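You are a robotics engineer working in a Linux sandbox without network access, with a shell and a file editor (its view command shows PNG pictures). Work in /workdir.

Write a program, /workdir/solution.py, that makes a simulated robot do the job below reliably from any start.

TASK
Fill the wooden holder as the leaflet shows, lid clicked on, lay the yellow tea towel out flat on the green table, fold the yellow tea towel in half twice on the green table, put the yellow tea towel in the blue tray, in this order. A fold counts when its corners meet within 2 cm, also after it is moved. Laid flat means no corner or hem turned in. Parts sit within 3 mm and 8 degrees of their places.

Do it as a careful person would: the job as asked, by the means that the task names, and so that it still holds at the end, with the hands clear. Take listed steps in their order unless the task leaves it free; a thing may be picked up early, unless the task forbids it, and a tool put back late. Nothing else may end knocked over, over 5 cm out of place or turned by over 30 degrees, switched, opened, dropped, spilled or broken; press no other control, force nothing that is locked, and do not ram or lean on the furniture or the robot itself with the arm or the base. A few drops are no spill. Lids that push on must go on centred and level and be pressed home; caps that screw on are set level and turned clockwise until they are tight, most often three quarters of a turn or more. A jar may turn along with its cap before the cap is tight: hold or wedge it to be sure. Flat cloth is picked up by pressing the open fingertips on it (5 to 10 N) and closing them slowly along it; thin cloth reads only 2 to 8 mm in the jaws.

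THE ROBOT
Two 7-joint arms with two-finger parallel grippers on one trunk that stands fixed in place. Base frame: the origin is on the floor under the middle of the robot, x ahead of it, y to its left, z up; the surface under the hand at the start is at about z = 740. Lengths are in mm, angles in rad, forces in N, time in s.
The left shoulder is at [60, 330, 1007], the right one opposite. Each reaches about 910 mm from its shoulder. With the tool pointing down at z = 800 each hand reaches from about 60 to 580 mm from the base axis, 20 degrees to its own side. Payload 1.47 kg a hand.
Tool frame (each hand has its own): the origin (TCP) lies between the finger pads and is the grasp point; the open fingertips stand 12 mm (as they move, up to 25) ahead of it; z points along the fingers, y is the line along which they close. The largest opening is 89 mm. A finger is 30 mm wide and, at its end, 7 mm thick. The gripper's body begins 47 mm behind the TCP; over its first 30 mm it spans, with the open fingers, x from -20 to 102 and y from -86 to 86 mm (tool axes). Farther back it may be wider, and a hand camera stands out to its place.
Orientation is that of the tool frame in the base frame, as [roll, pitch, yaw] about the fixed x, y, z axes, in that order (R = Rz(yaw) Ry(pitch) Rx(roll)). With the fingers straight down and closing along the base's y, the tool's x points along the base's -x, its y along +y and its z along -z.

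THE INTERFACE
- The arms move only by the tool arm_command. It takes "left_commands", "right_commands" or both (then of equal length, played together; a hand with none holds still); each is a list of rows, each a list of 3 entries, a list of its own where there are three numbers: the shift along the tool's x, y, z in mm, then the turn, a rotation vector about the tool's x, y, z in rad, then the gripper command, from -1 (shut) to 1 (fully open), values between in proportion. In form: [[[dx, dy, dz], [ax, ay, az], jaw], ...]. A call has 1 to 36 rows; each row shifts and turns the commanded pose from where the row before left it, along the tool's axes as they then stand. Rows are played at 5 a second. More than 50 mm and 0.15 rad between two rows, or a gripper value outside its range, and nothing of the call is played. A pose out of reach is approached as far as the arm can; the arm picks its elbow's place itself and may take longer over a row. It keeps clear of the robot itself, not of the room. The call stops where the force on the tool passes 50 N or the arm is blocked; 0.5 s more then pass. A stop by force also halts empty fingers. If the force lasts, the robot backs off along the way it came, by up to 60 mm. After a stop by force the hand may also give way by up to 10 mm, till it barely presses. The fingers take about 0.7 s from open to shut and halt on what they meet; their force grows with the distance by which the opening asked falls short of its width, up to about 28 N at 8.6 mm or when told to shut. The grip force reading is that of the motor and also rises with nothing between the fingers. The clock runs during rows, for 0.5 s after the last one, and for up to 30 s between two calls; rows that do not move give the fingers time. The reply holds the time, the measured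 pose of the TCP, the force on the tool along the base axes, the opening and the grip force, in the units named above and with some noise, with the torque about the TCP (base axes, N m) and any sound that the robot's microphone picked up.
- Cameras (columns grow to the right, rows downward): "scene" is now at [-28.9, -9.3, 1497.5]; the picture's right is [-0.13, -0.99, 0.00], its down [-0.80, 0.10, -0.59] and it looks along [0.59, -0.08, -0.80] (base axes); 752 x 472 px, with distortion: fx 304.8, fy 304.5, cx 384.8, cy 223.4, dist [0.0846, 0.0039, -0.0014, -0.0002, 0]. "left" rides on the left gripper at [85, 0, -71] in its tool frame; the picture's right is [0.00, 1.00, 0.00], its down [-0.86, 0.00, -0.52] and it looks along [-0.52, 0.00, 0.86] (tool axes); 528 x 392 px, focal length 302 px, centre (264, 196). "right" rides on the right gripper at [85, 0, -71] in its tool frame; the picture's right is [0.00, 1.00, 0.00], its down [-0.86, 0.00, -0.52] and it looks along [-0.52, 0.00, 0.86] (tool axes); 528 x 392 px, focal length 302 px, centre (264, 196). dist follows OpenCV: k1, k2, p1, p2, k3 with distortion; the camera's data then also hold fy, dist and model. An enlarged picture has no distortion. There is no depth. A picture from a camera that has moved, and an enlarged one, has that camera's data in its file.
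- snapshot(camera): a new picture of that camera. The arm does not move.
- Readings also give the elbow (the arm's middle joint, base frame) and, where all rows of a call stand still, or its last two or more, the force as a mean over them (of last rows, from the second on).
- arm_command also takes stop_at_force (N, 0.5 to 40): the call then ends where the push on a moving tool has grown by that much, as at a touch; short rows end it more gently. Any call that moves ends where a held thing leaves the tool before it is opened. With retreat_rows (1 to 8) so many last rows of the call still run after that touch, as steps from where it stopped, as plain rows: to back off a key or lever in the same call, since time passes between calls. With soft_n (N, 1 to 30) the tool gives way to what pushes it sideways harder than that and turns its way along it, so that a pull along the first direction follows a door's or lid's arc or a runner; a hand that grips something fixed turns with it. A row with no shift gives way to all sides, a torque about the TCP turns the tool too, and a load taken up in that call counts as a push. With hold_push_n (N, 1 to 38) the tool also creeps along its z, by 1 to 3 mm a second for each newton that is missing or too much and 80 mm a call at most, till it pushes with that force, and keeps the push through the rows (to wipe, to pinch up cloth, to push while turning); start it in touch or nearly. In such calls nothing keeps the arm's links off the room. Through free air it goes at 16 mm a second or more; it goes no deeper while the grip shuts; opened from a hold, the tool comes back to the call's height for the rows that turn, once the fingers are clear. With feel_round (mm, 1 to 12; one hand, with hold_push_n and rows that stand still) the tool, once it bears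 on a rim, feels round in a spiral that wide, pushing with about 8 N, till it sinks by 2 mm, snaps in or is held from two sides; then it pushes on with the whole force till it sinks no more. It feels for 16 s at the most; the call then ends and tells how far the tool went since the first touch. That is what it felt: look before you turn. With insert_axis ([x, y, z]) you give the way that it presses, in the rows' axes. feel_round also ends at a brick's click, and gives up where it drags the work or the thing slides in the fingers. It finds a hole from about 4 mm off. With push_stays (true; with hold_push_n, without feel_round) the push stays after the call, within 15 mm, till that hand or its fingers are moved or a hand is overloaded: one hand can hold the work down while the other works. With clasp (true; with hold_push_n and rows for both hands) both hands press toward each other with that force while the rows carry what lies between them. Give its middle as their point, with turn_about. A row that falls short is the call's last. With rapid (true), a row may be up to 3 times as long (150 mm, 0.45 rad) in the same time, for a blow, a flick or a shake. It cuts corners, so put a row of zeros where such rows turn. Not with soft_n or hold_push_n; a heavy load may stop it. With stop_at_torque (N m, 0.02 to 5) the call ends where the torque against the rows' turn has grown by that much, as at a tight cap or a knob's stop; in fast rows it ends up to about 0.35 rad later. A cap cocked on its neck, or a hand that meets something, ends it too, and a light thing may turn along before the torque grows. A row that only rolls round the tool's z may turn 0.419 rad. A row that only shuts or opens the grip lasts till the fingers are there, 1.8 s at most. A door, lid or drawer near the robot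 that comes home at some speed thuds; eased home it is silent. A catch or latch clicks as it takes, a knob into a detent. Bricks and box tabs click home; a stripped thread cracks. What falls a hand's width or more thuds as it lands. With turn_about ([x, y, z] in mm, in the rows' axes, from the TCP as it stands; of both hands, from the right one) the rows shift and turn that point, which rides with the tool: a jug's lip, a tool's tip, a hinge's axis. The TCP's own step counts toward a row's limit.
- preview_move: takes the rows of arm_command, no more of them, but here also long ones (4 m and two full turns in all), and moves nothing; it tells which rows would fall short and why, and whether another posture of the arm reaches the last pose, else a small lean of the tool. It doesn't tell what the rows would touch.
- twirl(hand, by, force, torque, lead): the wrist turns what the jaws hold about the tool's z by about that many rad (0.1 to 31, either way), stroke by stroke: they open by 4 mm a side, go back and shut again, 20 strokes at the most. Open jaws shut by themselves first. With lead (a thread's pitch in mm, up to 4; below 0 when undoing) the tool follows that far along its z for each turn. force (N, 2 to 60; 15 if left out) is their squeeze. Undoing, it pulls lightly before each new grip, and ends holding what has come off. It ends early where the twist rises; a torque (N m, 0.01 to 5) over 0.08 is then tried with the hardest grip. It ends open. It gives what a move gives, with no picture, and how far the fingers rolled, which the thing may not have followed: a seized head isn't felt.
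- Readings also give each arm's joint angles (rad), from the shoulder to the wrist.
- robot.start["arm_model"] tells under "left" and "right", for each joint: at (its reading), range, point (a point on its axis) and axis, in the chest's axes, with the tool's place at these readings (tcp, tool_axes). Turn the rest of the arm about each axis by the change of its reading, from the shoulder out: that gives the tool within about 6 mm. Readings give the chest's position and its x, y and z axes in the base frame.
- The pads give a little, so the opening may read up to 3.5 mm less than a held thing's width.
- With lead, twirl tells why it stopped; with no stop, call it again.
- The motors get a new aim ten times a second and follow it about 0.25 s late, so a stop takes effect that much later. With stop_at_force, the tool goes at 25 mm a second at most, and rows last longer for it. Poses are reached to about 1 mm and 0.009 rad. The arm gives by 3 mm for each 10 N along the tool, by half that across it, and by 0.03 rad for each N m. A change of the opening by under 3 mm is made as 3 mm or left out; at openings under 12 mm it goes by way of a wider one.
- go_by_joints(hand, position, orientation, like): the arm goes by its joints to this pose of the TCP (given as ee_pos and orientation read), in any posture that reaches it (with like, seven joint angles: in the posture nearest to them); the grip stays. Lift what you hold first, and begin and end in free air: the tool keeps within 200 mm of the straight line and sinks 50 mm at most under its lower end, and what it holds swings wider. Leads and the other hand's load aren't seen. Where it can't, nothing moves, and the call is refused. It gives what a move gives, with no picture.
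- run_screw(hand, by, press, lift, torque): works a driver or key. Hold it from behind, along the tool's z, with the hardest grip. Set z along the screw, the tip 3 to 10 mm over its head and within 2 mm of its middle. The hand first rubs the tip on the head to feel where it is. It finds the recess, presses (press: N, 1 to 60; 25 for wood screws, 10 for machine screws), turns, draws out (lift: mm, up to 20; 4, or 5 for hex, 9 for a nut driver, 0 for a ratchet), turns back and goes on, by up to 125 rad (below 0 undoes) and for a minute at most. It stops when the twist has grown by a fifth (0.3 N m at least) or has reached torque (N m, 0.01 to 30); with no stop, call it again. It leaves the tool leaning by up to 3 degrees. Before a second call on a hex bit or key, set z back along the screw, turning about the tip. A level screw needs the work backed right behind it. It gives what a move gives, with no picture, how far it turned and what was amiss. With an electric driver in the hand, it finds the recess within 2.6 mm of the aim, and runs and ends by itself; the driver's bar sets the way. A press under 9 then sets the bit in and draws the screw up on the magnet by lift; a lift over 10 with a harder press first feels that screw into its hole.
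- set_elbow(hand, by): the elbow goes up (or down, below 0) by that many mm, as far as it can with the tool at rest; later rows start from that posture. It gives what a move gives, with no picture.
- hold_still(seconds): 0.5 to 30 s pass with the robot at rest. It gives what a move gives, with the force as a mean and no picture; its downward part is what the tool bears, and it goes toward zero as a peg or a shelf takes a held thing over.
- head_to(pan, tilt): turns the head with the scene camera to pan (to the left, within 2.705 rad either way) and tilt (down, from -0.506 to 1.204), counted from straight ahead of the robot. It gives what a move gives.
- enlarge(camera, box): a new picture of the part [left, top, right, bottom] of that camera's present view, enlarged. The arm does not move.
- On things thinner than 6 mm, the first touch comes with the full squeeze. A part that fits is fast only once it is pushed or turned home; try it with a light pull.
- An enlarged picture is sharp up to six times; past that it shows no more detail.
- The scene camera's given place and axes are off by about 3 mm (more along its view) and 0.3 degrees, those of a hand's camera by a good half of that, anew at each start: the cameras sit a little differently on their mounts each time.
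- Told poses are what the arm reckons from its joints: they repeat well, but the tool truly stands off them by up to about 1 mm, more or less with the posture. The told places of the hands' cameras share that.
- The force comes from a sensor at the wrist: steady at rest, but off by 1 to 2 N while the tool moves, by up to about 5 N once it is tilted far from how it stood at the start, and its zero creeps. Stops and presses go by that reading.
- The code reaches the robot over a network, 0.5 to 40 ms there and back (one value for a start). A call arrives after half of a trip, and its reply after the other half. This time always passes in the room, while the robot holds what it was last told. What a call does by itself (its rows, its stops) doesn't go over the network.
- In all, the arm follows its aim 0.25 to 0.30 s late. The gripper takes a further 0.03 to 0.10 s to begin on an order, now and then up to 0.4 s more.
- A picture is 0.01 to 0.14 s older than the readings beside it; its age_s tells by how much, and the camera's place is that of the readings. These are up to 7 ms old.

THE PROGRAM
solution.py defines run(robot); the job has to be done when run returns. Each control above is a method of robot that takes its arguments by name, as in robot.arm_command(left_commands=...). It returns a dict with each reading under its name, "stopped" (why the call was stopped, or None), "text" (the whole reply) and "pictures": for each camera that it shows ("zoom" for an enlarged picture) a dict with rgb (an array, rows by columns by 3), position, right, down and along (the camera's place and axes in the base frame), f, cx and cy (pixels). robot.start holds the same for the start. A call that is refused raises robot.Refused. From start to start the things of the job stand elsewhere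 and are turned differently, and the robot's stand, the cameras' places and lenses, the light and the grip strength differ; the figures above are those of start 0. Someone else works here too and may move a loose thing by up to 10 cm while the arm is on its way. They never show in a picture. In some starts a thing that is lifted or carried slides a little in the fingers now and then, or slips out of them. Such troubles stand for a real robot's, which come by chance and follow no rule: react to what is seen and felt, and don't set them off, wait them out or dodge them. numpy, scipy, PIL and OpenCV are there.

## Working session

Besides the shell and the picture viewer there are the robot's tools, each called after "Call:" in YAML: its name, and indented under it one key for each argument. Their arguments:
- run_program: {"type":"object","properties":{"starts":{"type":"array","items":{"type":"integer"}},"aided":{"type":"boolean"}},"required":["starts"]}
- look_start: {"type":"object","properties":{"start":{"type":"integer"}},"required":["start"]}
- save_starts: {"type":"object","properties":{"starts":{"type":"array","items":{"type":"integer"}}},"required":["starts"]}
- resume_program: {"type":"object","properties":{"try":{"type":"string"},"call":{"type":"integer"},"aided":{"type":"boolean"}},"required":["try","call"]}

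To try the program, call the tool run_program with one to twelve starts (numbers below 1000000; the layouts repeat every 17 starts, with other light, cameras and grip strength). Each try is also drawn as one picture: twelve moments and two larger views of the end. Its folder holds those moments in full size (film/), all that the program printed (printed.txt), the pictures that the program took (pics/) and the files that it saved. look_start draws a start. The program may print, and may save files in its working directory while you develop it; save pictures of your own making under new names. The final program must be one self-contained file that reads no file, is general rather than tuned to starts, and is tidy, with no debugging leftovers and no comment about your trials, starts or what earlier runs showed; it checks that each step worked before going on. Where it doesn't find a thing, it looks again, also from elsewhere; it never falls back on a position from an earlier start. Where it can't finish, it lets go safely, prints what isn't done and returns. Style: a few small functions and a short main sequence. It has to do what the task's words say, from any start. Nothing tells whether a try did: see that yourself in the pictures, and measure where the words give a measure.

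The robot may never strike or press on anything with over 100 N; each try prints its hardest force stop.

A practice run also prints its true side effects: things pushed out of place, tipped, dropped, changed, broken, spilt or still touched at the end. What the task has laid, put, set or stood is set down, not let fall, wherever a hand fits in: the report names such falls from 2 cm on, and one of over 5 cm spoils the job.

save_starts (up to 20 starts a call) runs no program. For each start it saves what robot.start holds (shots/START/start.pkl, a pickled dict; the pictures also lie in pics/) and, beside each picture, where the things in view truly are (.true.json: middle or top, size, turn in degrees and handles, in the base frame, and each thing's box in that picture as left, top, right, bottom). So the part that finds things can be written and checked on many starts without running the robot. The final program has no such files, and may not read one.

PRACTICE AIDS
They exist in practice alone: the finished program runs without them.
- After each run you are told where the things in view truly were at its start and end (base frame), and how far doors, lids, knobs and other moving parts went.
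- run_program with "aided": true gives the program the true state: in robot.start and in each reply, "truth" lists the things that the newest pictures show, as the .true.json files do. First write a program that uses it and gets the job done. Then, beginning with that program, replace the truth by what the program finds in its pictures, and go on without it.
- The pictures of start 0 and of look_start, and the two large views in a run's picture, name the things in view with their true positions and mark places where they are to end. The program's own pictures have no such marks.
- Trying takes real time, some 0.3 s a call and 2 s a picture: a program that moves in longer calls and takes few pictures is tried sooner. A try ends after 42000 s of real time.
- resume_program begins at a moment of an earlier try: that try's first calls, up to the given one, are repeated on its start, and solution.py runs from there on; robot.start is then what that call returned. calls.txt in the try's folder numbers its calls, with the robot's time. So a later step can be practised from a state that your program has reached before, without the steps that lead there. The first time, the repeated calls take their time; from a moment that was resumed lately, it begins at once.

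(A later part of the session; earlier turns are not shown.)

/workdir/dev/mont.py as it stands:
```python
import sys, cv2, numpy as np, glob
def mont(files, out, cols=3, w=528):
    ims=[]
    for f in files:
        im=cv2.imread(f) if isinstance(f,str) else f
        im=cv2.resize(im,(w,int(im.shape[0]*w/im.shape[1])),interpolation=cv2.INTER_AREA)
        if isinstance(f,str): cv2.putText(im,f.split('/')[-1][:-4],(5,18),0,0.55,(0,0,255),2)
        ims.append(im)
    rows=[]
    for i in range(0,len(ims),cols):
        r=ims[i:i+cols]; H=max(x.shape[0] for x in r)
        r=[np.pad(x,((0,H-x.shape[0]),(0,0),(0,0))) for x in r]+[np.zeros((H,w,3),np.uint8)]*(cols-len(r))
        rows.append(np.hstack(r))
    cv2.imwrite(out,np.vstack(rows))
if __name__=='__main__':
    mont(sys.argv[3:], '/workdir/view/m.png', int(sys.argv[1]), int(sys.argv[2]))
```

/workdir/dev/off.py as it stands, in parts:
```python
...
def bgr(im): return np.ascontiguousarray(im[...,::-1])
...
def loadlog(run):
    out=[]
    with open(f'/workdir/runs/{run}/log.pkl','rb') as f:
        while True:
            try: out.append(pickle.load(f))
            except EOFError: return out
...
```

View /workdir/view/m.png

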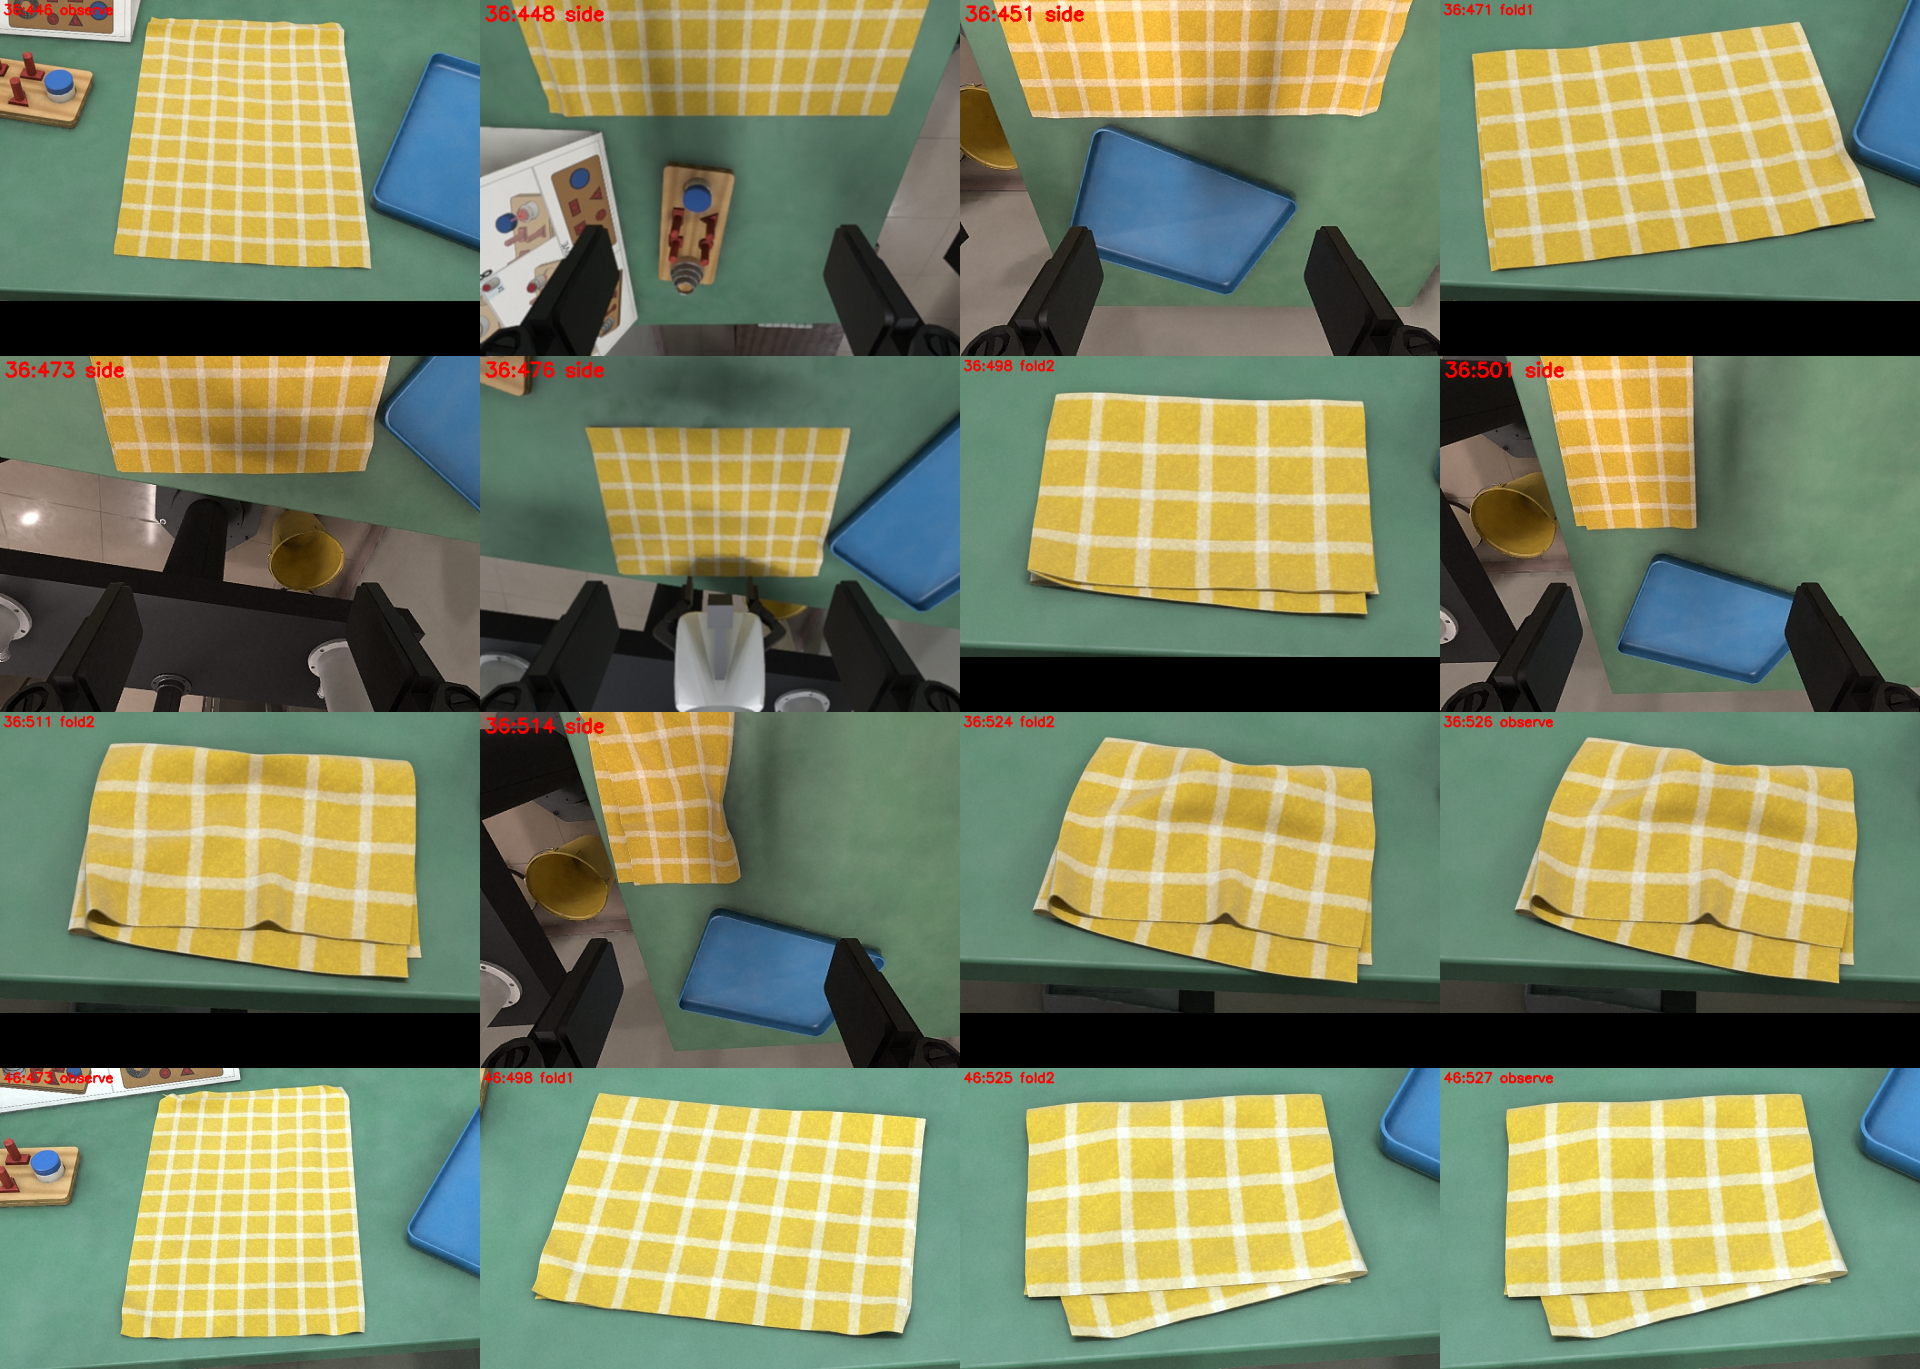

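```bash
cd /workdir; ls runs | tr '\n' ' ' | sed 's/_start/:/g' | cut -c1-1500; echo; for r in runs/01[0-9]_start9* runs/02[0-4]_start9*; do [ -f $r/notes.txt ] && { echo "== $r"; grep -E "PINCHED|FOLD2|TRAY|in the tray" $r/notes.txt | sed -E 's/\[\[.*\]\] //' | cut -c1-190 | tail -7; }; done; cat dev/e6.py dev/e10.py dev/e11.py dev/e12.py dev/var.sh
```

```text
002:1 003:1 004:14 005:1 005:12 005:5 005:8 006:0 006:5 006:9 007:0 007:12 007:9 008:0 008:1 008:12 008:13 008:14 008:3 008:5 008:8 009:0 009:1 009:10 009:11 009:13 009:14 009:2 009:3 009:4 009:6 009:7 009:9 010:0 010:1 010:10 010:13 010:3 010:4 010:6 010:7 010:9 011:9 012:9 013:9 014:9 015:9 016:9 017:9 018:9 019:9 020:9 021:9 022:9 023:9 024:9 025:9 026:17 026:18 026:19 026:20 026:21 026:22 026:24 026:25 026:27 026:29 026:31 026:33 027:9 028:9 029:34 029:35 029:36 029:37 029:38 029:39 029:40 029:41 029:44 029:46 029:47 029:50 

== runs/010_start9
[277 341s] PINCHED left 44 36 9 ok 1.55 2.85 8.2 8.5 1.9 [-0.78  0.11 -0.11]
[283 354s] PINCHED right 44 36 9 ok 4.23 4.53 3.5 4.1 3.7 [1.73 0.   0.  ]
[303 399s] PINCHED left 44 36 9 ok 1.93 2.83 3.5 2.2 2.2 [-1.07  0.    0.  ]
[310 413s] PINCHED right 44 36 9 ok 2.43 3.13 3.8 2.2 2.2 [0.4 0.  0. ]
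[330 461s] PINCHED left 40 30 8 ok 2.15 2.35 7.3 3.0 3.0 [-0.79  0.    0.  ]
[336 473s] PINCHED right 40 30 8 ok 2.65 2.75 3.3 1.5 1.5 [0.79 0.   0.  ]
== runs/011_start9
[11 462s] PINCHED left 50.0 36.0 8 ok 1.58 2.48 3.9 2.2 2.2 [-1.54  0.01 -0.2 ]
[17 481s] PINCHED right 50.0 36.0 8 ok 2.4 3.9 8.4 7.8 2.2 [1.6 0.  0. ]
[36 520s] PINCHED left 50.0 36.0 8 ok 2.8 4.4 3.3 2.2 2.2 [-0.01  0.    0.  ]
[43 536s] PINCHED right 50.0 36.0 8 ok 2.5 4.8 4.2 3.7 3.7 [-0.01  0.    0.  ]
[56 558s] FOLD2 area 46 [225. 221. 205. 148.] [0.66, 0.22, 0.14, 0.06, 0.04] open 0.31 top 774.0 sides [ 24. 211.  98. 154.] diag [234. 133.]
[62 571s] PINCHED right 60 36.0 8 ok 4.05 7.45 3.3 11.5 11.1 [1.47 0.   0.  ]
[74 589s] TRAY area 47 [286. 181. 245. 164.] [0.57, 0.14, 0.14, 0.12, 0.1] open 0.31 top 797.0 sides [102. 290.  95. 225.] diag [280. 267.]
== runs/012_start9
== runs/013_start9
[11 523s] PINCHED left 78 36.0 7 ok 3.35 11.25 3.9 4.1 4.1 [-0.01  0.    0.  ]
[18 539s] PINCHED right 78 36.0 7 ok 2.75 11.45 3.7 3.7 3.7 [-0.01  0.    0.  ]
[31 562s] FOLD2 area 40 [218. 155. 205. 181.] [0.7, 0.55, 0.24, 0.23] open 0.26 top 766.0 sides [20. 24. 32.  8.] diag [38. 14.]
[37 574s] PINCHED right 78 36.0 7 ok 4.15 12.65 3.6 12.9 12.6 [-1.49  0.    0.  ]
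[47 585s]   in the tray open 0.21 top 788.0 sides [14. 19. 18.  9.] diag [22. 10.]
[54 592s] TRAY area 35 [156. 208. 168. 180.] [0.28, 0.27, 0.21, 0.07, 0.05] open 0.23 top 785.0 sides [14. 20. 18.  8.] diag [21. 10.]
== runs/014_start9
== runs/015_start9
== runs/016_start9
[17 487s] PINCHED right 54 36.0 8 ok 2.66 4.96 9.0 7.0 2.2 [1.6 0.  0. ]
[36 525s] PINCHED right 78 36.0 8 ok 3.24 11.04 3.7 4.1 4.1 [0.19 0.25 0.05]
[42 539s] PINCHED left 78 36.0 8 ok 2.55 10.75 4.3 3.7 3.7 [0.19 0.   0.  ]
[55 562s] FOLD2 area 42 [209. 191. 212. 151.] [0.37, 0.28, 0.14, 0.13, 0.12] open 0.28 top 765.0 sides [15. 42. 39. 13.] diag [52.  8.]
[61 579s] PINCHED right 78 36.0 8 ok 4.35 12.65 8.1 4.4 4.1 [1.45 0.   0.  ]
[71 591s]   in the tray open 0.2 top 787.0 sides [139.  33.  26. 112.] diag [138.  38.]
[78 596s] TRAY area 32 [145. 135. 164. 232.] [0.53, 0.13, 0.11, 0.06, 0.05] open 0.21 top 784.0 sides [139.  33.  26. 112.] diag [138.  38.]
== runs/017_start9
[35 562s] FOLD2 area 39 [226. 169. 225. 147.] [0.81, 0.5, 0.36, 0.33] open 0.26 top 765.0 sides [20. 18.  7.  3.] diag [ 6. 23.]
== runs/018_start9
[46 602s]   in the tray open 0.18 top 796.0 sides [11.  4. 10.  2.] diag [ 9. 10.]
[53 607s] TRAY area 31 [147. 217. 155. 135.] [0.49, 0.48, 0.27, 0.06, 0.04] open 0.19 top 794.0 sides [5. 5. 7. 3.] diag [4. 7.]
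== runs/019_start9
[37 595s] TRAY area 38 [166. 217. 165. 213.] [0.38, 0.28, 0.19, 0.06, 0.05] open 0.24 top 778.0 sides [15. 11.  8.  2.] diag [ 7. 16.]
== runs/020_start9
[17 477s] PINCHED left+right 56 0 8 ok [1.9, 2.6] 9.2 [3.0, 5.9] [3.0, 3.3] [-1.54  0.01 -0.15] [1.6 0.  0. ]
== runs/021_start9
== runs/022_start9
== runs/023_start9
== runs/024_start9
def run(robot):
    robot = Tap(robot); rig = Rig(robot)
    rig.park('right'); rig.park('left')
    view = rig.view('scene'); table = find_table(view)
    th = robot.truth['wooden holder']
    holder = pose(th['centre'][:2], TABLE, np.radians(th['yaw']))
    t = Towel(rig, table, holder)
    try:
        c = t.observe()
        if c.is_folded(0): t.halve(c); c = t.observe('fold1')
        if c.is_folded(1): t.quarter(c); c = t.observe('fold2')
        t.put_away(c); t.observe('tray')
    except (Trouble, Lost) as e:
        note('TROUBLE', e); print(e)
    note('real', time.time()-robot.t0)
def run(robot):
    robot = Tap(robot); rig = Rig(robot); hand = 'right'
    rig.park('right'); rig.park('left')
    view = rig.view('scene'); table = find_table(view)
    th = robot.truth['wooden holder']
    t = Towel(rig, table, pose(th['centre'][:2], TABLE, np.radians(th['yaw'])))
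    cloth = t.observe(); tray, turn = t.find_tray()
    gap = V['gap']; note('VARIANT', V)
    crease = cloth.sides()[2]; out = heading(crease.outward)
    xy = np.array([612.5, -67.7]) + turned([0, V['along']], crease.outward)
    pin = xy - V['depth'] * out
    p = pinch_pose(hand, pin + gap / 2 * out, crease.outward + np.pi / 2, gap, 0)[1]
    p = tips_at(p + np.r_[0, 0, 0, 0, -V['tilt'] * out], at_height(pin + gap / 2 * out, TABLE), gap)
    rig.move({hand: upright(hand, p, TABLE + 150, p[3])}, gap=gap)
    rig.move({hand: raised(p, 30)}, step=25, rest=1)
    rig.move({hand: raised(p, -8)}, step=5, stop_at_force=3)
    rig.play({hand: [(rig.pose(hand) + np.r_[(g - gap) / 2 * out, finger_reach(g) - finger_reach(gap), 0, 0, 0], g) for g in [*np.linspace(gap, 0, 10), 0]]}, hold_push_n=V['force'])
    rig.move({hand: raised(rig.pose(hand), 16)}, step=8)
    t.twist[hand] = rig.pose(hand)[3] - crease.outward
    spot = t.tips(hand)[:2]; towel_close(rig, 'gripped', spot, rig.width(hand))
    outward = -np.pi / 2 + wrap(turn, np.pi)
    def across(offset, z): return t.holding(hand, tray + offset * heading(outward), z, outward, V['nod'] * heading(outward))
    end = tray - 170 * heading(outward); knee = np.array([end[0], spot[1]])
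    s = np.linspace(0, 1, 7)[1:]
    path = [t.holding(hand, (1 - u) ** 2 * spot + 2 * u * (1 - u) * knee + u * u * end, V['low'], crease.outward + u * (outward - crease.outward)) for u in s]
    t.carry({hand: path[:3]}, 15); towel_close(rig, 'turning', t.tips(hand))
    t.carry({hand: path[3:]}, 15); towel_close(rig, 'turned', t.tips(hand))
    for off, z in V['stops']:
        t.carry({hand: across(off, z)}, 12); towel_close(rig, f'at {off} {z}', t.tips(hand))
    t.release(40); t.observe('tray')
    note('real', time.time()-robot.t0)
V = dict(gap=78, depth=60, along=0, tilt=0.04, force=8, nod=0, low=25, stops=[(-140, 65), (-90, 65), (-30, 50), (35, 20)])
def corners(rig):
    v = rig.view('scene')
    return np.array(TAP.truth['yellow tea towel']['own_corners'])
def run(robot):
    robot = Tap(robot); rig = Rig(robot)
    rig.park('right'); rig.park('left')
    C = corners(rig); gap = V['gap']; note('VARIANT', V)
    along = unit((C[2] + C[3] - C[0] - C[1])[:2]); left = turned(along, np.pi / 2)
    spots = {'left': ((C[0] + C[3])[:2] / 2 - V['inset'] * left + V['off'] * along, angle_of(left)), 'right': ((C[1] + C[2])[:2] / 2 + V['inset'] * left + V['off'] * along, angle_of(-left))}
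    P = {h: pinch_pose(h, xy, out, gap, 0, V['pitch'])[1] for h, (xy, out) in spots.items()}
    rig.move({h: upright(h, P[h], TABLE + 120, P[h][3]) for h in SIDE}, gap=gap)
    rig.move({h: raised(P[h], 20) for h in SIDE}, rest=1)
    def tell(tag, pic=True):
        F = [f"{rig.force(h)[2]:.1f}/{np.dot(rig.state[h + '_torque'][:2], left):.2f}/{rig.width(h):.1f}" for h in SIDE]
        C1 = corners(rig); D = (C1 - C)[:, :2] @ along * [1, 1, -1, -1]
        if pic:
            for h in SIDE:
                v = rig.view(h); keep(f'{tag} {h}', rig.close_view(h, v, prism(box(70, 70) + spots[h][0], TABLE, TABLE + 30)))
        note(tag, 'F/T/w', *F, 'A/D', D[[0, 3]].round(), 'B/C', D[[1, 2]].round(), 'z', (C1[:, 2] - TABLE).round(), TAP.truth['yellow tea towel']['top_z'])
    for h in SIDE: rig.move({h: raised(P[h], -8)}, step=5, stop_at_force=3)
    rig.play({h: [(rig.pose(h), gap)] * 4 for h in SIDE}, hold_push_n=V['force']); tell('touch', V['pic'])
    last = gap
    for until in V['until']:
        steps = np.linspace(last, until, 2 + int((last - until) / 6))[1:]
        rig.play({h: [(raised(rig.pose(h), V['comp'] * (finger_reach(g) - finger_reach(last))), g) for g in [*steps, steps[-1]]] for h in SIDE}, hold_push_n=V['force'])
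        last = until; tell(f'to {until}', V['pic'])
    if last:
        rig.move({h: raised(rig.pose(h), 6) for h in SIDE}); rig.move({h: rig.pose(h) for h in SIDE}, gap=0, rest=1); tell('shut', V['pic'])
    rig.move({h: raised(rig.pose(h), 16) for h in SIDE}, step=8); tell('lifted', V['pic'])
    rig.move({h: upright(h, rig.pose(h), rig.pose(h)[2] + 235, rig.pose(h)[3]) for h in SIDE}, step=15, rest=2); tell('hanging', False)
    note('tips', [placed(rig.pose(h), [0, 0, -finger_reach(0)])[2] - TABLE for h in SIDE], 'real', time.time()-robot.t0)
V = dict(gap=56, inset=26, off=0, force=8, until=(42, 28, 14, 0), pitch=0, comp=1, pic=True)
def corners(rig):
    v = rig.view('scene')
    return np.array(TAP.truth['yellow tea towel']['own_corners'])
def run(robot):
    robot = Tap(robot); rig = Rig(robot); rng = np.random.default_rng(V['seed'])
    rig.park('right'); rig.park('left'); S = 450 / 32
    def tips(h): return placed(rig.pose(h), [0, 0, -finger_reach(0)])[:2]
    for n in range(V['count']):
        C = corners(rig)[:, :2]; gap = V['gaps'][n % len(V['gaps'])]; force = V['forces'][n // len(V['gaps']) % len(V['forces'])]
        along = unit(C[2] + C[3] - C[0] - C[1]); left = turned(along, np.pi / 2)
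        k = 11 + (n * 3) % 7; off = rng.uniform(-V['spread'], V['spread'])
        near = {'left': C[0], 'right': C[1]}; L = {'left': np.linalg.norm(C[3] - C[0]), 'right': np.linalg.norm(C[2] - C[1])}
        spots = {h: (near[h] + (k * S + off) * along - SIDE[h] * V['inset'] * left, angle_of(SIDE[h] * left)) for h in SIDE}
        P = {h: pinch_pose(h, xy, out, gap, 0, V['pitch'])[1] for h, (xy, out) in spots.items()}
        if n == 0: rig.move({h: upright(h, P[h], TABLE + 120, P[h][3]) for h in SIDE}, gap=gap)
        rig.move({h: raised(P[h], 30) for h in SIDE}, gap=gap); rig.move({h: raised(P[h], 12) for h in SIDE}, rest=1)
        for h in SIDE: rig.move({h: raised(P[h], -8)}, step=5, stop_at_force=3)
        steps = np.linspace(gap, 0, V['rows'])
        rig.play({h: [(raised(rig.pose(h), finger_reach(g) - finger_reach(gap)), g) for g in [*steps, 0]] for h in SIDE}, hold_push_n=force)
        w = [rig.width(h) for h in SIDE]
        rig.move({h: raised(rig.pose(h), 50) for h in SIDE}, step=10)
        D = corners(rig)[:, :2]; res = []
        for h, a, b in ('left', 0, 3), ('right', 1, 2):
            la, lb = (tips(h) - D[a]) @ along, (D[b] - tips(h)) @ along
            res.append(f"{h[0]} L{L[h]:.0f} w {w[a]:.1f}>{rig.width(h):.1f} took {k * S - la:.0f}/{450 - k * S - lb:.0f} asym {(k * S - la) - (450 - k * S - lb):.0f}")
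        note(f'CYCLE g{gap} F{force} k{k} off{off:+.1f}', *res)
        push = np.r_[np.clip(880 - D[2:, 0].mean(), 0, 90) * along, -34, 0, 0, 0]
        rig.move({h: rig.pose(h) + push for h in SIDE}, step=20)
        rig.move({h: rig.pose(h) for h in SIDE}, gap=50, rest=1); rig.move({h: raised(rig.pose(h), 40) for h in SIDE})
        D = corners(rig)[:, :2]
        Q = {h: pinch_pose(h, D[a] + 60 * along - SIDE[h] * 45 * left, angle_of(SIDE[h] * left), 30, 0, 0)[1] for h, a in (('left', 0), ('right', 1))}
        rig.move({h: raised(Q[h], 45) for h in SIDE}, gap=30); rig.move({h: raised(Q[h], 12) for h in SIDE}, rest=1)
        for h in SIDE: rig.move({h: raised(Q[h], -8)}, step=5, stop_at_force=3)
        goal = {h: D[2:].mean(0) + SIDE[h] * 158 * left - 462 * along - D[a] for h, a in (('left', 0), ('right', 1))}
        rig.play({h: [(rig.pose(h) + np.r_[s * goal[h], 0, 0, 0, 0], 30) for s in np.linspace(0, 1, 9)] for h in SIDE}, hold_push_n=5)
        rig.move({h: raised(rig.pose(h), 30) for h in SIDE})
        if n % 6 == 0: keep('reset', rig.view('scene'))
        if corners(rig)[:2, 0].min() < 425: break
    note('real', time.time()-robot.t0)
V = dict(gaps=(60, 68, 76, 86), forces=(8,), inset=26, pitch=0, rows=10, spread=4, seed=1, count=24)
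sh /workdir/dev/build.sh $1; echo "V.update($2)" >> /workdir/solution.py
```

```bash
cd /workdir; grep -A40 "inspect oblong" runs/029_start41/notes.txt | tail -75 | cut -c1-210 | head -40; echo; tail -22 runs/029_start44/notes.txt | cut -c1-330; grep -h ASTRAY runs/029_start3[46]/notes.txt | cut -c1-400
```

```text
[97 113s] inspect oblong stamp [395.99 363.38 737.89   0.72] 1.0
[99 116s] pregrasp [-0.74  3.9   0.   -0.  ] 1.0 [-1.  0.  0.]
[106 127s]    free fit [ 0.09 -2.14 -3.23  1.66 -0.95 -0.12] 0.98
[106 127s] compare part [ 1.72 -1.61 -0.01  1.17 -3.41  0.82] 0.86 holder [-0.04  0.81 -0.02  0.03] 0.88
[110 132s] down [-0.89  0.11] [ 0.45  0.29 11.64] [ 0.  -0.2  0.8] 13.7 stopped in row 5 (left hand): the force on the tool changed 
[113 135s] down [ 0.1  -0.01] [-0.37  0.11 11.11] [ 0.1 -0.2  0.8] 13.7 stopped in row 4 (left hand): the force on the tool changed 
[116 138s] down [-0.29  0.91] [ 0.25  0.43 10.93] [ 0.4 -0.3  0.5] 13.7 stopped in row 4 (left hand): the force on the tool changed 
[119 141s] down [-1.28  1.03] [-1.34  0.37 11.  ] [ 0.6 -1.4  0.2] 13.7 stopped in row 4 (left hand): the force on the tool changed 
[122 144s] down [-1.89  0.23] [-1.74  0.47 11.1 ] [ 0.6 -1.8  0.1] 13.7 stopped in row 4 (left hand): the force on the tool changed 
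[125 147s] down [-1.49 -0.69] [-1.36 -0.06 11.02] [0.7 0.  1.1] 13.7 stopped in row 4 (left hand): the force on the tool changed 
[128 150s] down [-0.5  -0.81] [-0.45 -0.9  10.82] [ 0.1 -0.1  0.3] 13.7 stopped in row 3 (left hand): the force on the tool changed 
[133 153s]    free fit [-6.93 -0.36 -2.03 -0.27 -6.99 -0.24] 1.0
[133 153s] compare part [-5.56  0.03  0.35 -0.51 -8.37  0.41] 0.95 holder [0.32 0.33 0.   0.06] 0.88
[137 158s] down [-0.89  0.1 ] [-0.65  0.01 10.63] [-0.1  0.2  0.7] 13.7 stopped in row 4 (left hand): the force on the tool changed 
[140 161s] down [ 0.1  -0.01] [ 0.19  0.26 10.69] [-0.3  0.2  0.5] 13.7 stopped in row 5 (left hand): the force on the tool changed 
[143 164s] down [-0.3   0.91] [-0.13  1.18 10.6 ] [0.1 0.  0.4] 13.7 stopped in row 4 (left hand): the force on the tool changed 
[146 167s] down [-1.29  1.02] [-1.73  1.08 10.7 ] [-0.2 -0.1  0.4] 13.7 stopped in row 4 (left hand): the force on the tool changed 
[149 170s] down [-1.89  0.22] [-0.94  0.18 10.56] [0.  0.  0.2] 13.7 stopped in row 4 (left hand): the force on the tool changed 
[152 174s] down [-1.49 -0.7 ] [-0.87 -0.97 10.28] [-0.2 -0.2  0.4] 13.7 stopped in row 4 (left hand): the force on the tool changed 
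[155 176s] down [-0.5  -0.81] [-0.64 -0.86 10.38] [-0.3  0.2  0.6] 13.7 stopped in row 4 (left hand): the force on the tool changed 
[158 179s] down [ 0.99 -0.12] [ 1.35 -0.28 10.16] [-0.2  0.   0.4] 13.7 stopped in row 4 (left hand): the force on the tool changed 
[161 182s] down [0.85 0.86] [ 0.96  1.21 10.5 ] [-0.3 -0.2  0.6] 13.7 stopped in row 4 (left hand): the force on the tool changed 
[164 186s] down [0.24 1.63] [ 0.19  1.87 10.41] [-0.1  0.   0.6] 13.7 stopped in row 5 (left hand): the force on the tool changed 
[167 189s] down [-0.67  1.99] [-0.74  1.8  10.61] [0.  0.  0.6] 13.7 stopped in row 5 (left hand): the force on the tool changed 
[170 192s] down [-1.65  1.85] [-1.62  2.27 10.31] [0.  0.  0.6] 13.7 stopped in row 4 (left hand): the force on the tool changed 
[173 195s] down [-2.42  1.24] [-2.43  1.11 10.61] [-0.2  0.1  0.9] 13.7 stopped in row 4 (left hand): the force on the tool changed 
[176 198s] down [-2.78  0.32] [-2.46  0.25 10.33] [-0.3 -0.2  0.8] 13.7 stopped in row 4 (left hand): the force on the tool changed 
[179 201s] down [-2.64 -0.65] [-2.34 -0.2  10.27] [-0.4 -0.2  0.9] 13.7 stopped in row 4 (left hand): the force on the tool changed 
[182 204s] down [-2.03 -1.42] [-1.6  -2.25 10.38] [-0.3  0.   0.4] 13.7 stopped in row 4 (left hand): the force on the tool changed 
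[185 207s] down [-1.11 -1.78] [-1.13 -1.73 10.6 ] [ 0.  -0.2  0.5] 13.7 stopped in row 4 (left hand): the force on the tool changed 
[188 210s] down [-0.14 -1.64] [ 0.17 -1.33 10.2 ] [-0.2  0.   0.4] 13.7 stopped in row 4 (left hand): the force on the tool changed 
[191 213s] down [ 0.63 -1.03] [ 0.77 -1.62 10.53] [0.2 0.  0. ] 13.7 stopped in row 4 (left hand): the force on the tool changed 
[196 216s]    free fit [-4.04 -0.17 -0.45  0.29 -3.83  0.32] 1.0
[196 216s] compare part [-3.33  0.02  0.7   0.18 -4.39  0.61] 1.0 holder [0.2  0.44 0.   0.05] 0.67
[200 221s] down [-0.89  0.11] [-1.05  0.06  9.86] [ 0.1 -0.3  0. ] 13.7 stopped in row 4 (left hand): the force on the tool changed 
[203 224s] down [ 0.1  -0.01] [ 0.58 -0.19  9.62] [ 0.  -0.2  0.6] 13.7 stopped in row 4 (left hand): the force on the tool changed 
[206 227s] down [-0.3   0.91] [0.32 1.3  9.78] [ 0.1 -0.1  0.3] 13.7 stopped in row 5 (left hand): the force on the tool changed 
[209 230s] down [-1.29  1.02] [-1.55  0.93  9.68] [-0.1 -0.2  0.3] 13.7 stopped in row 5 (left hand): the force on the tool changed 
[212 234s] down [-1.89  0.22] [-1.78  0.8   9.68] [ 0.  -0.1  0.2] 13.7 stopped in row 5 (left hand): the force on the tool changed 
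[215 237s] down [-1.49 -0.7 ] [-1.55 -0.27  9.68] [-0.1 -0.4  0.3] 13.7 stopped in row 5 (left hand): the force on the tool changed 

[217 282s] pressed [ 1.08 -0.25 -6.89] [-4.7  0.2 27.3] [] None
[218 283s] pressed [ 1.08 -0.25 -6.99] [-4.8  0.6 30.8] [] None
[219 284s] pressed [ 0.98 -0.35 -6.99] [-4.4  0.7 32.6] [] None
[220 285s] pressed [ 1.08 -0.35 -6.99] [-6.4  1.3 35.9] [] None
[221 286s] ASTRAY 35.9 {'left': array([ -6.5 ,   0.9 , -35.3 ,   0.  ,  -0.02,   0.  ])} head pan, tilt: [0.023, 0.853]
[224 290s] touch [ 0.48  0.15 -5.19]
[225 291s] pressed [ 0.58  0.15 -5.39] [-1.3  0.   4.6] [] None
[226 292s] pressed [ 0.58  0.15 -5.69] [-1.8 -0.1  6.6] [] None
[227 293s] pressed [ 0.58 -0.05 -6.69] [-3.2 -0.1  8.3] [] None
[228 294s] pressed [ 0.68 -0.05 -6.69] [-2.9  0.1 11.1] [] None
[229 296s] pressed [ 0.78 -0.15 -6.79] [-2.4  0.1 12.6] [] None
[230 297s] pressed [ 1.08 -0.25 -6.79] [-3.1  0.3 15. ] [] None
[231 298s] pressed [ 1.18 -0.25 -6.89] [-3.5  0.6 18.1] [] None
[232 299s] pressed [ 1.48 -0.15 -6.89] [-4.5 -0.2 20.5] [] None
[233 300s] pressed [ 1.28 -0.25 -6.89] [-4.4  0.3 23.3] [] None
[234 301s] pressed [ 1.18 -0.15 -6.99] [-3.5  0.4 25.2] [] None
[235 302s] pressed [ 1.18 -0.05 -7.09] [-4.7  0.4 26.8] [] None
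[236 304s] pressed [ 1.08 -0.05 -7.09] [-4.7  0.6 30.1] [] None
[237 305s] pressed [ 1.08 -0.05 -7.09] [-4.1  0.8 31.8] [] None
[238 306s] pressed [ 1.08 -0.05 -7.19] [-6.4  1.3 36.3] [] None
[239 307s] ASTRAY 33.11 {'left': array([ -6.2 ,   1.3 , -32.5 ,  -0.  ,  -0.02,  -0.  ])} head pan, tilt: [0.023, 0.853]
[239 307s] TROUBLE the lid did not click
[196 239s] ASTRAY 13.65 {'left': array([ -2.6 ,  -0.3 , -13.4 ,  -0.  ,  -0.01,  -0.  ])} head pan, tilt: [-0.075, 0.899]
[208 260s] ASTRAY 13.34 {'left': array([ -2.6,   1.5, -13. ,  -0. ,  -0. ,  -0. ])} head pan, tilt: [0.047, 0.915]
```

```bash
cd /workdir; grep -h "touch" runs/029_start*/notes.txt | tr '\n' ' '; echo; for s in 34 35 36 37 38 39 40 46 47 50; do grep -h "pressed" runs/029_start$s/notes.txt | tail -1 | cut -c1-140; done; awk -F'[][ ]' '$2>=178 && $2<=207' runs/029_start44/notes.txt | cut -c1-200; awk -F'[][ ]' '$2>=60 && $2<=99' runs/029_start41/notes.txt | cut -c1-200; cat dev/parts.py | head -90; cd dev; python3 - <<'E'
from off import *
ims=[]
for d in loadlog('029_start41'):
    if d['tag']=='compare' and d['n']>100: ims+= [bgr(d['rgb']),bgr(d['close']['rgb'])]
mont(ims[:6],'/workdir/view/m.png',3,600)
E
```

```text
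[189 231s] touch [  0.51   0.09 -10.11] [219 276s] touch [-0.72 -0.41 -9.21] [201 252s] touch [  0.77  -0.57 -10.8 ] [206 250s] touch [  0.73  -0.11 -11.01] [216 271s] touch [-0.34  0.44 -8.47] [200 240s] touch [ 0.67 -0.03 -8.57] [252 309s] touch [  0.52   0.13 -10.06] [189 248s] touch [ 0.08 -0.05 -5.29] [206 269s] touch [-0.12 -0.15 -5.19] [224 290s] touch [ 0.48  0.15 -5.19] [241 294s] touch [ 0.48 -0.74 -7.24] [197 242s] touch [ 0.94 -0.24 -9.46] [195 240s] touch [-0.63 -0.3  -9.03] 
[195 238s] pressed [  0.91  -0.21 -11.61] [-4.2 -0.6 18.3] ['heard: snap'] None
[223 280s] pressed [ -0.52  -0.41 -10.71] [-2.9  0.  11.8] ['heard: snap'] None
[207 259s] pressed [  1.07  -0.47 -12.3 ] [-6.1  1.3 18.6] ['heard: snap'] None
[211 256s] pressed [  1.03  -0.21 -12.61] [-3.   0.  16.6] ['heard: snap'] None
[225 282s] pressed [  0.96  -0.16 -10.17] [-2.6 -0.4 22.2] ['heard: snap'] None
[205 246s] pressed [ 1.07  0.27 -9.77] [-4.5  0.4 15.3] ['heard: snap'] None
[258 316s] pressed [  1.72   0.23 -11.36] [-4.6  0.2 20.9] ['heard: snap'] None
[248 303s] pressed [ 0.78 -0.34 -8.94] [-5.8  0.5 23. ] ['heard: snap'] None
[202 248s] pressed [  1.54  -0.84 -10.06] [-5.   3.  18.8] ['heard: snap'] None
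[201 247s] pressed [ -0.43  -0.6  -10.33] [-4.2  0.9 16.8] ['heard: snap'] None
[181 237s]    free fit [-1.15  1.55 -1.21  0.    0.45 -0.14] 0.97
[181 237s] compare part [-0.    1.69  0.    0.    2.64 -0.04] 0.86 holder [-0.04 -0.11 -0.05  0.01] 0.99
[185 242s] down [-0.9  -0.02] [-0.74 -0.2   1.95] [-0.3  0.   1.1] 39.4 stopped in row 9 (left hand): the force on the tool changed 
[189 248s] touch [ 0.08 -0.05 -5.29]
[190 250s] pressed [ 0.28 -0.05 -5.49] [-1.1 -0.3  4.9] [] None
[191 251s] pressed [ 0.38 -0.05 -5.69] [-2.7  0.1  7.3] [] None
[192 252s] pressed [ 0.28  0.15 -6.69] [-3.   0.1  8.6] [] None
[193 253s] pressed [ 0.38  0.05 -6.69] [-3.1  0.3 11.6] [] None
[194 254s] pressed [ 0.48 -0.05 -6.69] [-2.7  0.4 13.3] [] None
[195 255s] pressed [ 0.68 -0.05 -6.79] [-3.7  0.5 15.7] [] None
[196 256s] pressed [ 0.58 -0.05 -6.79] [-3.7  0.8 18.6] [] None
[197 258s] pressed [ 0.48  0.15 -6.89] [-3.   0.  20.1] [] None
[198 259s] pressed [ 0.58  0.25 -6.99] [-4.5  0.4 23.4] [] None
[199 260s] pressed [ 0.48  0.35 -6.99] [-4.2  0.4 25.6] [] None
[200 261s] pressed [ 0.58  0.35 -7.09] [-5.1  0.6 27.8] [] None
[201 262s] pressed [ 0.48  0.35 -7.09] [-4.7  1.  31.5] [] None
[202 263s] pressed [ 0.38  0.45 -7.09] [-4.5  1.1 33.1] [] None
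[203 264s] pressed [ 0.38  0.35 -7.09] [-4.3  1.2 35.9] [] None
[204 266s] ASTRAY 33.0 {'left': array([ -6.2 ,   0.8 , -32.4 ,  -0.  ,  -0.02,   0.01])} head pan, tilt: [0.023, 0.853]
[206 269s] touch [-0.12 -0.15 -5.19]
[207 270s] pressed [ 0.18 -0.25 -5.39] [-0.7 -0.1  4.5] [] None
[61 72s] inspect small ring [533.45 258.61 737.64   0.  ] 0.89
[63 73s] pregrasp [0.17 0.21 0.   0.  ] 0.82 [-0.15  0.    0.  ]
[70 81s]    free fit [-2.01 -1.64 -1.67  0.    2.27  0.03] 0.61
[70 81s] compare part [-0.16 -1.69  0.    0.    3.42  0.08] 0.55 holder [-0.39  0.15 -0.02 -0.02] 0.98
[74 87s] down [-0.9  -0.05] [-0.68 -0.29  1.29] [-0.3 -0.1 -0.1] 39.6 stopped in row 11 (left hand): the force on the tool changed
[79 92s] inspect tiny ring [461.8   82.38 739.02   0.  ] 0.72
[81 94s] pregrasp [-0.28  0.31  0.    0.  ] 0.94 [-0.55  0.    0.  ]
[88 103s]    free fit [-3.93 -2.03 -5.33  0.    0.36 -1.04] 0.61
[88 103s] compare part [ 1.85 -2.21 -0.01  0.    3.64  0.06] 0.47 holder [-0.09 -0.24  0.02 -0.01] 0.95
[92 109s] down [-0.9  -0.05] [0.09 0.09 2.97] [ 1.5 -0.4 -0.1] 30.8 stopped in row 10 (left hand): the force on the tool changed
[97 113s] inspect oblong stamp [395.99 363.38 737.89   0.72] 1.0
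[99 116s] pregrasp [-0.74  3.9   0.   -0.  ] 1.0 [-1.  0.  0.]


# ---------------------------------------------------------------- maps of the table

TABLE_TINT = np.float32([-0.32, -0.21])
TABLE_THICKNESS = 35.0


def tints(view):
    """Each pixel's red and blue against its green, on a log scale, with the camera's colour cast taken out."""
    logs = np.log(cv2.GaussianBlur(view.rgb.astype(np.float32), (0, 0), 0.7) + 6)
    tint = logs[..., [0, 2]] - logs[..., [1]]
    table = (abs(tint - TABLE_TINT) < 0.16).all(-1)
    if table.mean() > 0.05:
        tint += TABLE_TINT - np.median(tint[table], axis=0)
    return tint[..., 0], tint[..., 1]


def colours(view):
    """Masks of the picture by kind of colour."""
    red, blue = tints(view)
    return {"green": (red < -0.14) & (blue < 0.05), "red": red > 0.55, "blue": (red < -0.15) & (blue > 0.15),
            "warm": (red > 0) & (red < 0.5) & (blue < -0.22), "reddish": red > 0.05,
            "pink": (red > 0.17) & (blue > -0.25), "pale": (red > -0.14) & (red < 0.2) & (blue > -0.25),
            "yellow": (red > -0.05) & (red < 0.45) & (blue + red < -0.33)}


class Map:
    """A grid over the table: rows run along x, columns along y."""

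    def __init__(self, low, high, cell):
        self.low, self.cell = np.array(low, float), cell
        self.shape = tuple(np.ceil((np.array(high) - self.low) / cell).astype(int))
        self.xy = self.low + cell * np.indices(self.shape).transpose(1, 2, 0)

    def layer(self, view, image, z):
        """The image laid onto the level z; 0 where the picture does not reach."""
        return np.nan_to_num(sample(image, view.pixels(at_height(self.xy, z))))

    def value(self, layer, points):
        cells = (np.asarray(points) - self.low) / self.cell
        return ndimage.map_coordinates(np.float32(layer), np.moveaxis(cells, -1, 0), order=1, mode="nearest")

    def filled(self, outline):
        cells = (cv2.convexHull(np.float32(outline))[:, 0] - self.low) / self.cell
        return cv2.fillConvexPoly(np.zeros(self.shape, np.uint8), np.int32(cells[:, ::-1].round()), 1) > 0

    def mean_in(self, layer, inside, radius):
        """At each cell, the mean of the layer over the offsets for which inside(offsets) holds."""
        n = int(radius / self.cell) + 1
        kernel = np.float32(inside(self.cell * (np.indices((2 * n + 1,) * 2).transpose(1, 2, 0) - n)))
        return cv2.filter2D(layer, -1, kernel / kernel.sum(), borderType=cv2.BORDER_CONSTANT)

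    def ring_mean(self, layer, inner, outer):
        return self.mean_in(layer, lambda d: (np.hypot(*d.T).T >= inner) & (np.hypot(*d.T).T <= outer), outer)

    def peaks(self, score, least, apart):
        """Places of the local maxima, best first."""
        places, score = [], score.copy()
        while score.max() > least:
            places.append(self.xy[np.unravel_index(score.argmax(), self.shape)])
            score[np.linalg.norm(self.xy - places[-1], axis=-1) < apart] = least
        return places


def largest_patch(mask):
    labels, count = ndimage.label(mask)
    return labels == 1 + np.bincount(labels.ravel(), minlength=2)[1:].argmax() if count else mask


def find_table(view):
    """The lowest and the highest corner of the green table top."""
    grid = Map((150, -950), (1350, 850), 3)
    green = largest_patch(ndimage.binary_opening(grid.layer(view, colours(view)["green"], TABLE) > 0.5, iterations=3))
    top = grid.xy[green]
    if len(top) < 20000:
        return None
    fronts = grid.xy[green.argmax(0), 0, 0][green.any(0)]
    near = top[top[:, 0] < np.median(fronts) + 250]
    apron = TABLE_THICKNESS * (np.median(fronts) - view.eye[0]) / (view.eye[2] - TABLE + TABLE_THICKNESS)
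    return (np.array([np.percentile(fronts, 30) + apron, np.percentile(near[:, 1], 0.3)]),
            np.array([np.percentile(top[:, 0], 99.5), np.percentile(near[:, 1], 99.7)]))


# ---------------------------------------------------------------- the holder and its parts

@dataclass(frozen=True, eq=False)
class Part:
    name: str
    kind: str
```

View /workdir/view/m.png

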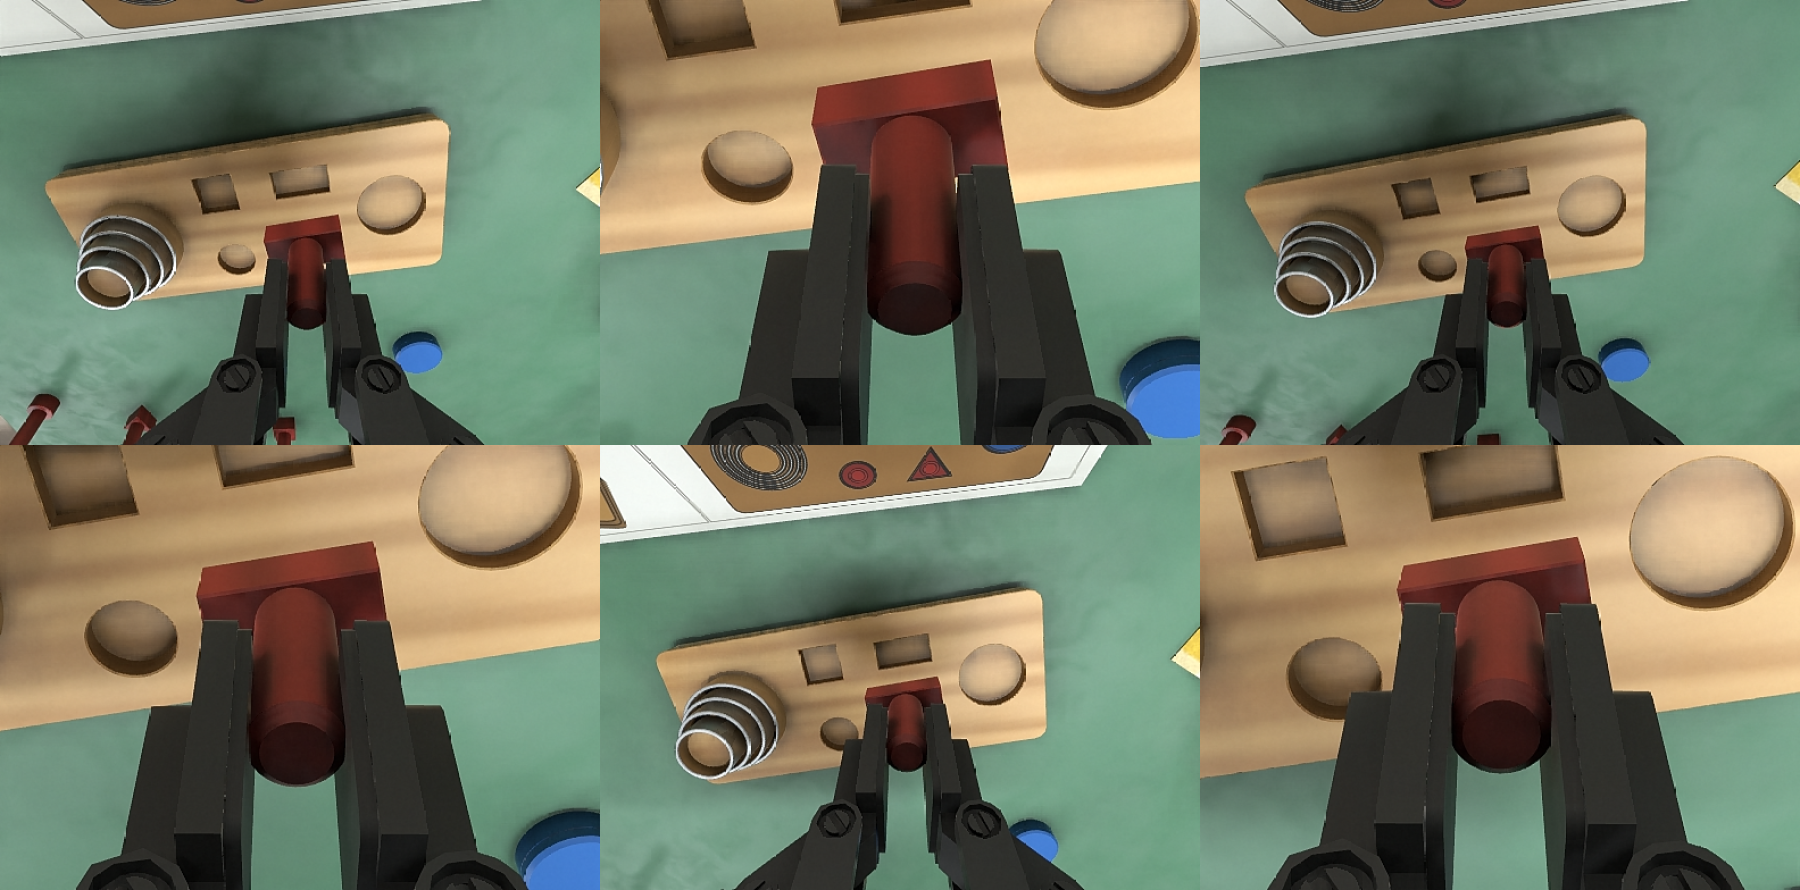

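```bash
cd /workdir; cat runs/029_start44/printed.txt | head -30 | cut -c1-400; ls runs/029_start44/film runs/029_start44/pics | tail -22 | tr '\n' ' '; python3 - <<'E'
import glob,re,collections
st=collections.defaultdict(list)
for f in sorted(glob.glob('/workdir/runs/0[12]*/notes.txt')):
    name=None;n=0
    for l in open(f):
        m=re.search(r'\] inspect (\w+ \w+|\w+)',l)
        if m or 'touch' in l:
            if name and n: st[name].append(n)
            name=m[1] if m else None;n=0
        if '] down' in l: n+=1
for k,v in st.items(): print(k,sorted(collections.Counter(v).items()))
E
sed -n 90,135p dev/parts.py
```

```text
the lid did not click
172_zoom.json 172_zoom.png 181_left.json 181_left.png 182_zoom.json 182_zoom.png 184_left.json 184_left.png 191_left.json 191_left.png 192_zoom.json 192_zoom.png 201_left.json 201_left.png 202_zoom.json 202_zoom.png 204_left.json 204_left.png 211_left.json 211_left.png 212_zoom.json 212_zoom.png large ring [(1, 32), (8, 1)]
medium ring [(1, 33)]
small ring [(1, 32), (27, 1)]
tiny ring [(1, 29), (2, 1), (3, 1), (6, 1), (18, 1)]
round stamp [(1, 26), (3, 1), (4, 1), (6, 1), (8, 3)]
square stamp [(1, 26), (2, 3), (3, 1), (4, 1), (5, 1)]
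triangular stamp [(1, 26), (2, 4), (3, 1), (8, 1)]
oblong stamp [(1, 23), (2, 3), (3, 4), (15, 1)]
dye pot [(1, 27), (4, 3), (5, 1)]
lid [(1, 29), (2, 1), (3, 1)]
    kind: str
    width: float    # where it is gripped
    height: float
    tips: float     # how far above its underside the fingertips hold it
    seat: tuple     # its underside's place in the holder's frame
    depth: float    # how far it sinks into or over its seat
    foot: np.ndarray = None
    sides: int = 0  # turns that look alike; 0 if it is round


HOLDER = (241.4, 101.2, 18.0)
RINGS = [Part(name + " ring", "ring", 58 - 9 * k, 16, 9 if k else 5, (-78, 0, 18 + 10 * k), 10)
         for k, name in enumerate(["large", "medium", "small", "tiny"])]
STAMPS = [Part(name + " stamp", "stamp", 14, 50, 27, seat, 8, foot, sides) for name, seat, foot, sides in [
    ("round", (-18, -25, 10), circle(12), 0), ("square", (-18, 25, 10), box(22, 22), 4),
    ("triangular", (34, -27, 10), turned(circle(17, 3), np.pi / 2), 3), ("oblong", (34, 25, 10), box(32, 16), 2)]]
POT = Part("dye pot", "pot", 40, 30, 14, (87, 0, 10), 8, circle(20))
CONE = np.vstack([prism(circle(27), 18, 28), at_height(circle(14), 58)]) + RINGS[0].seat * np.array([1, 1, 0])
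LID = Part("lid", "lid", 40, 13, 3, (87, 0, 34), 6)


def solids_of(part):
    if part.kind == "stamp":
        return [prism(part.foot, 0, 12.6), np.vstack([prism(circle(7), 12.6, 48), at_height(circle(5), 50)])]
    if part.kind == "pot":
        return [prism(circle(20), 0, 23.3), prism(circle(16), 23.3, 30)]
    return [np.vstack([prism(circle(part.width / 2), 0, part.height - 1),
                       at_height(circle(part.width / 2 - (part.kind == "lid")), part.height)])]


def rim(outline, z):
    return along_sides(at_height(outline, z), 2)


def part_edges(view, part):
    """The edges that fit_pose lays on a picture of this part."""
    if part.kind == "ring":
        bright, radius = channel(view, [0, 0, 1]), part.width / 2
        return lambda p: [(bright, *rim(circle(radius), 16)), (bright, *rim(circle(radius - 1.6)[::-1], 16))]
    if part.kind == "pot":
        red, bright = channel(view, [1, -1, 0]), channel(view, [0, 0, 1])
        return lambda p: [(red, *rim(circle(13.5), 30)), (bright, *silhouette(view, p, solids_of(part)))]
    tint = channel(view, [0, -1, 1] if part.kind == "lid" else [1, -1.6, 0])
    return lambda p: [(tint, *silhouette(view, p, solids_of(part)))]
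```

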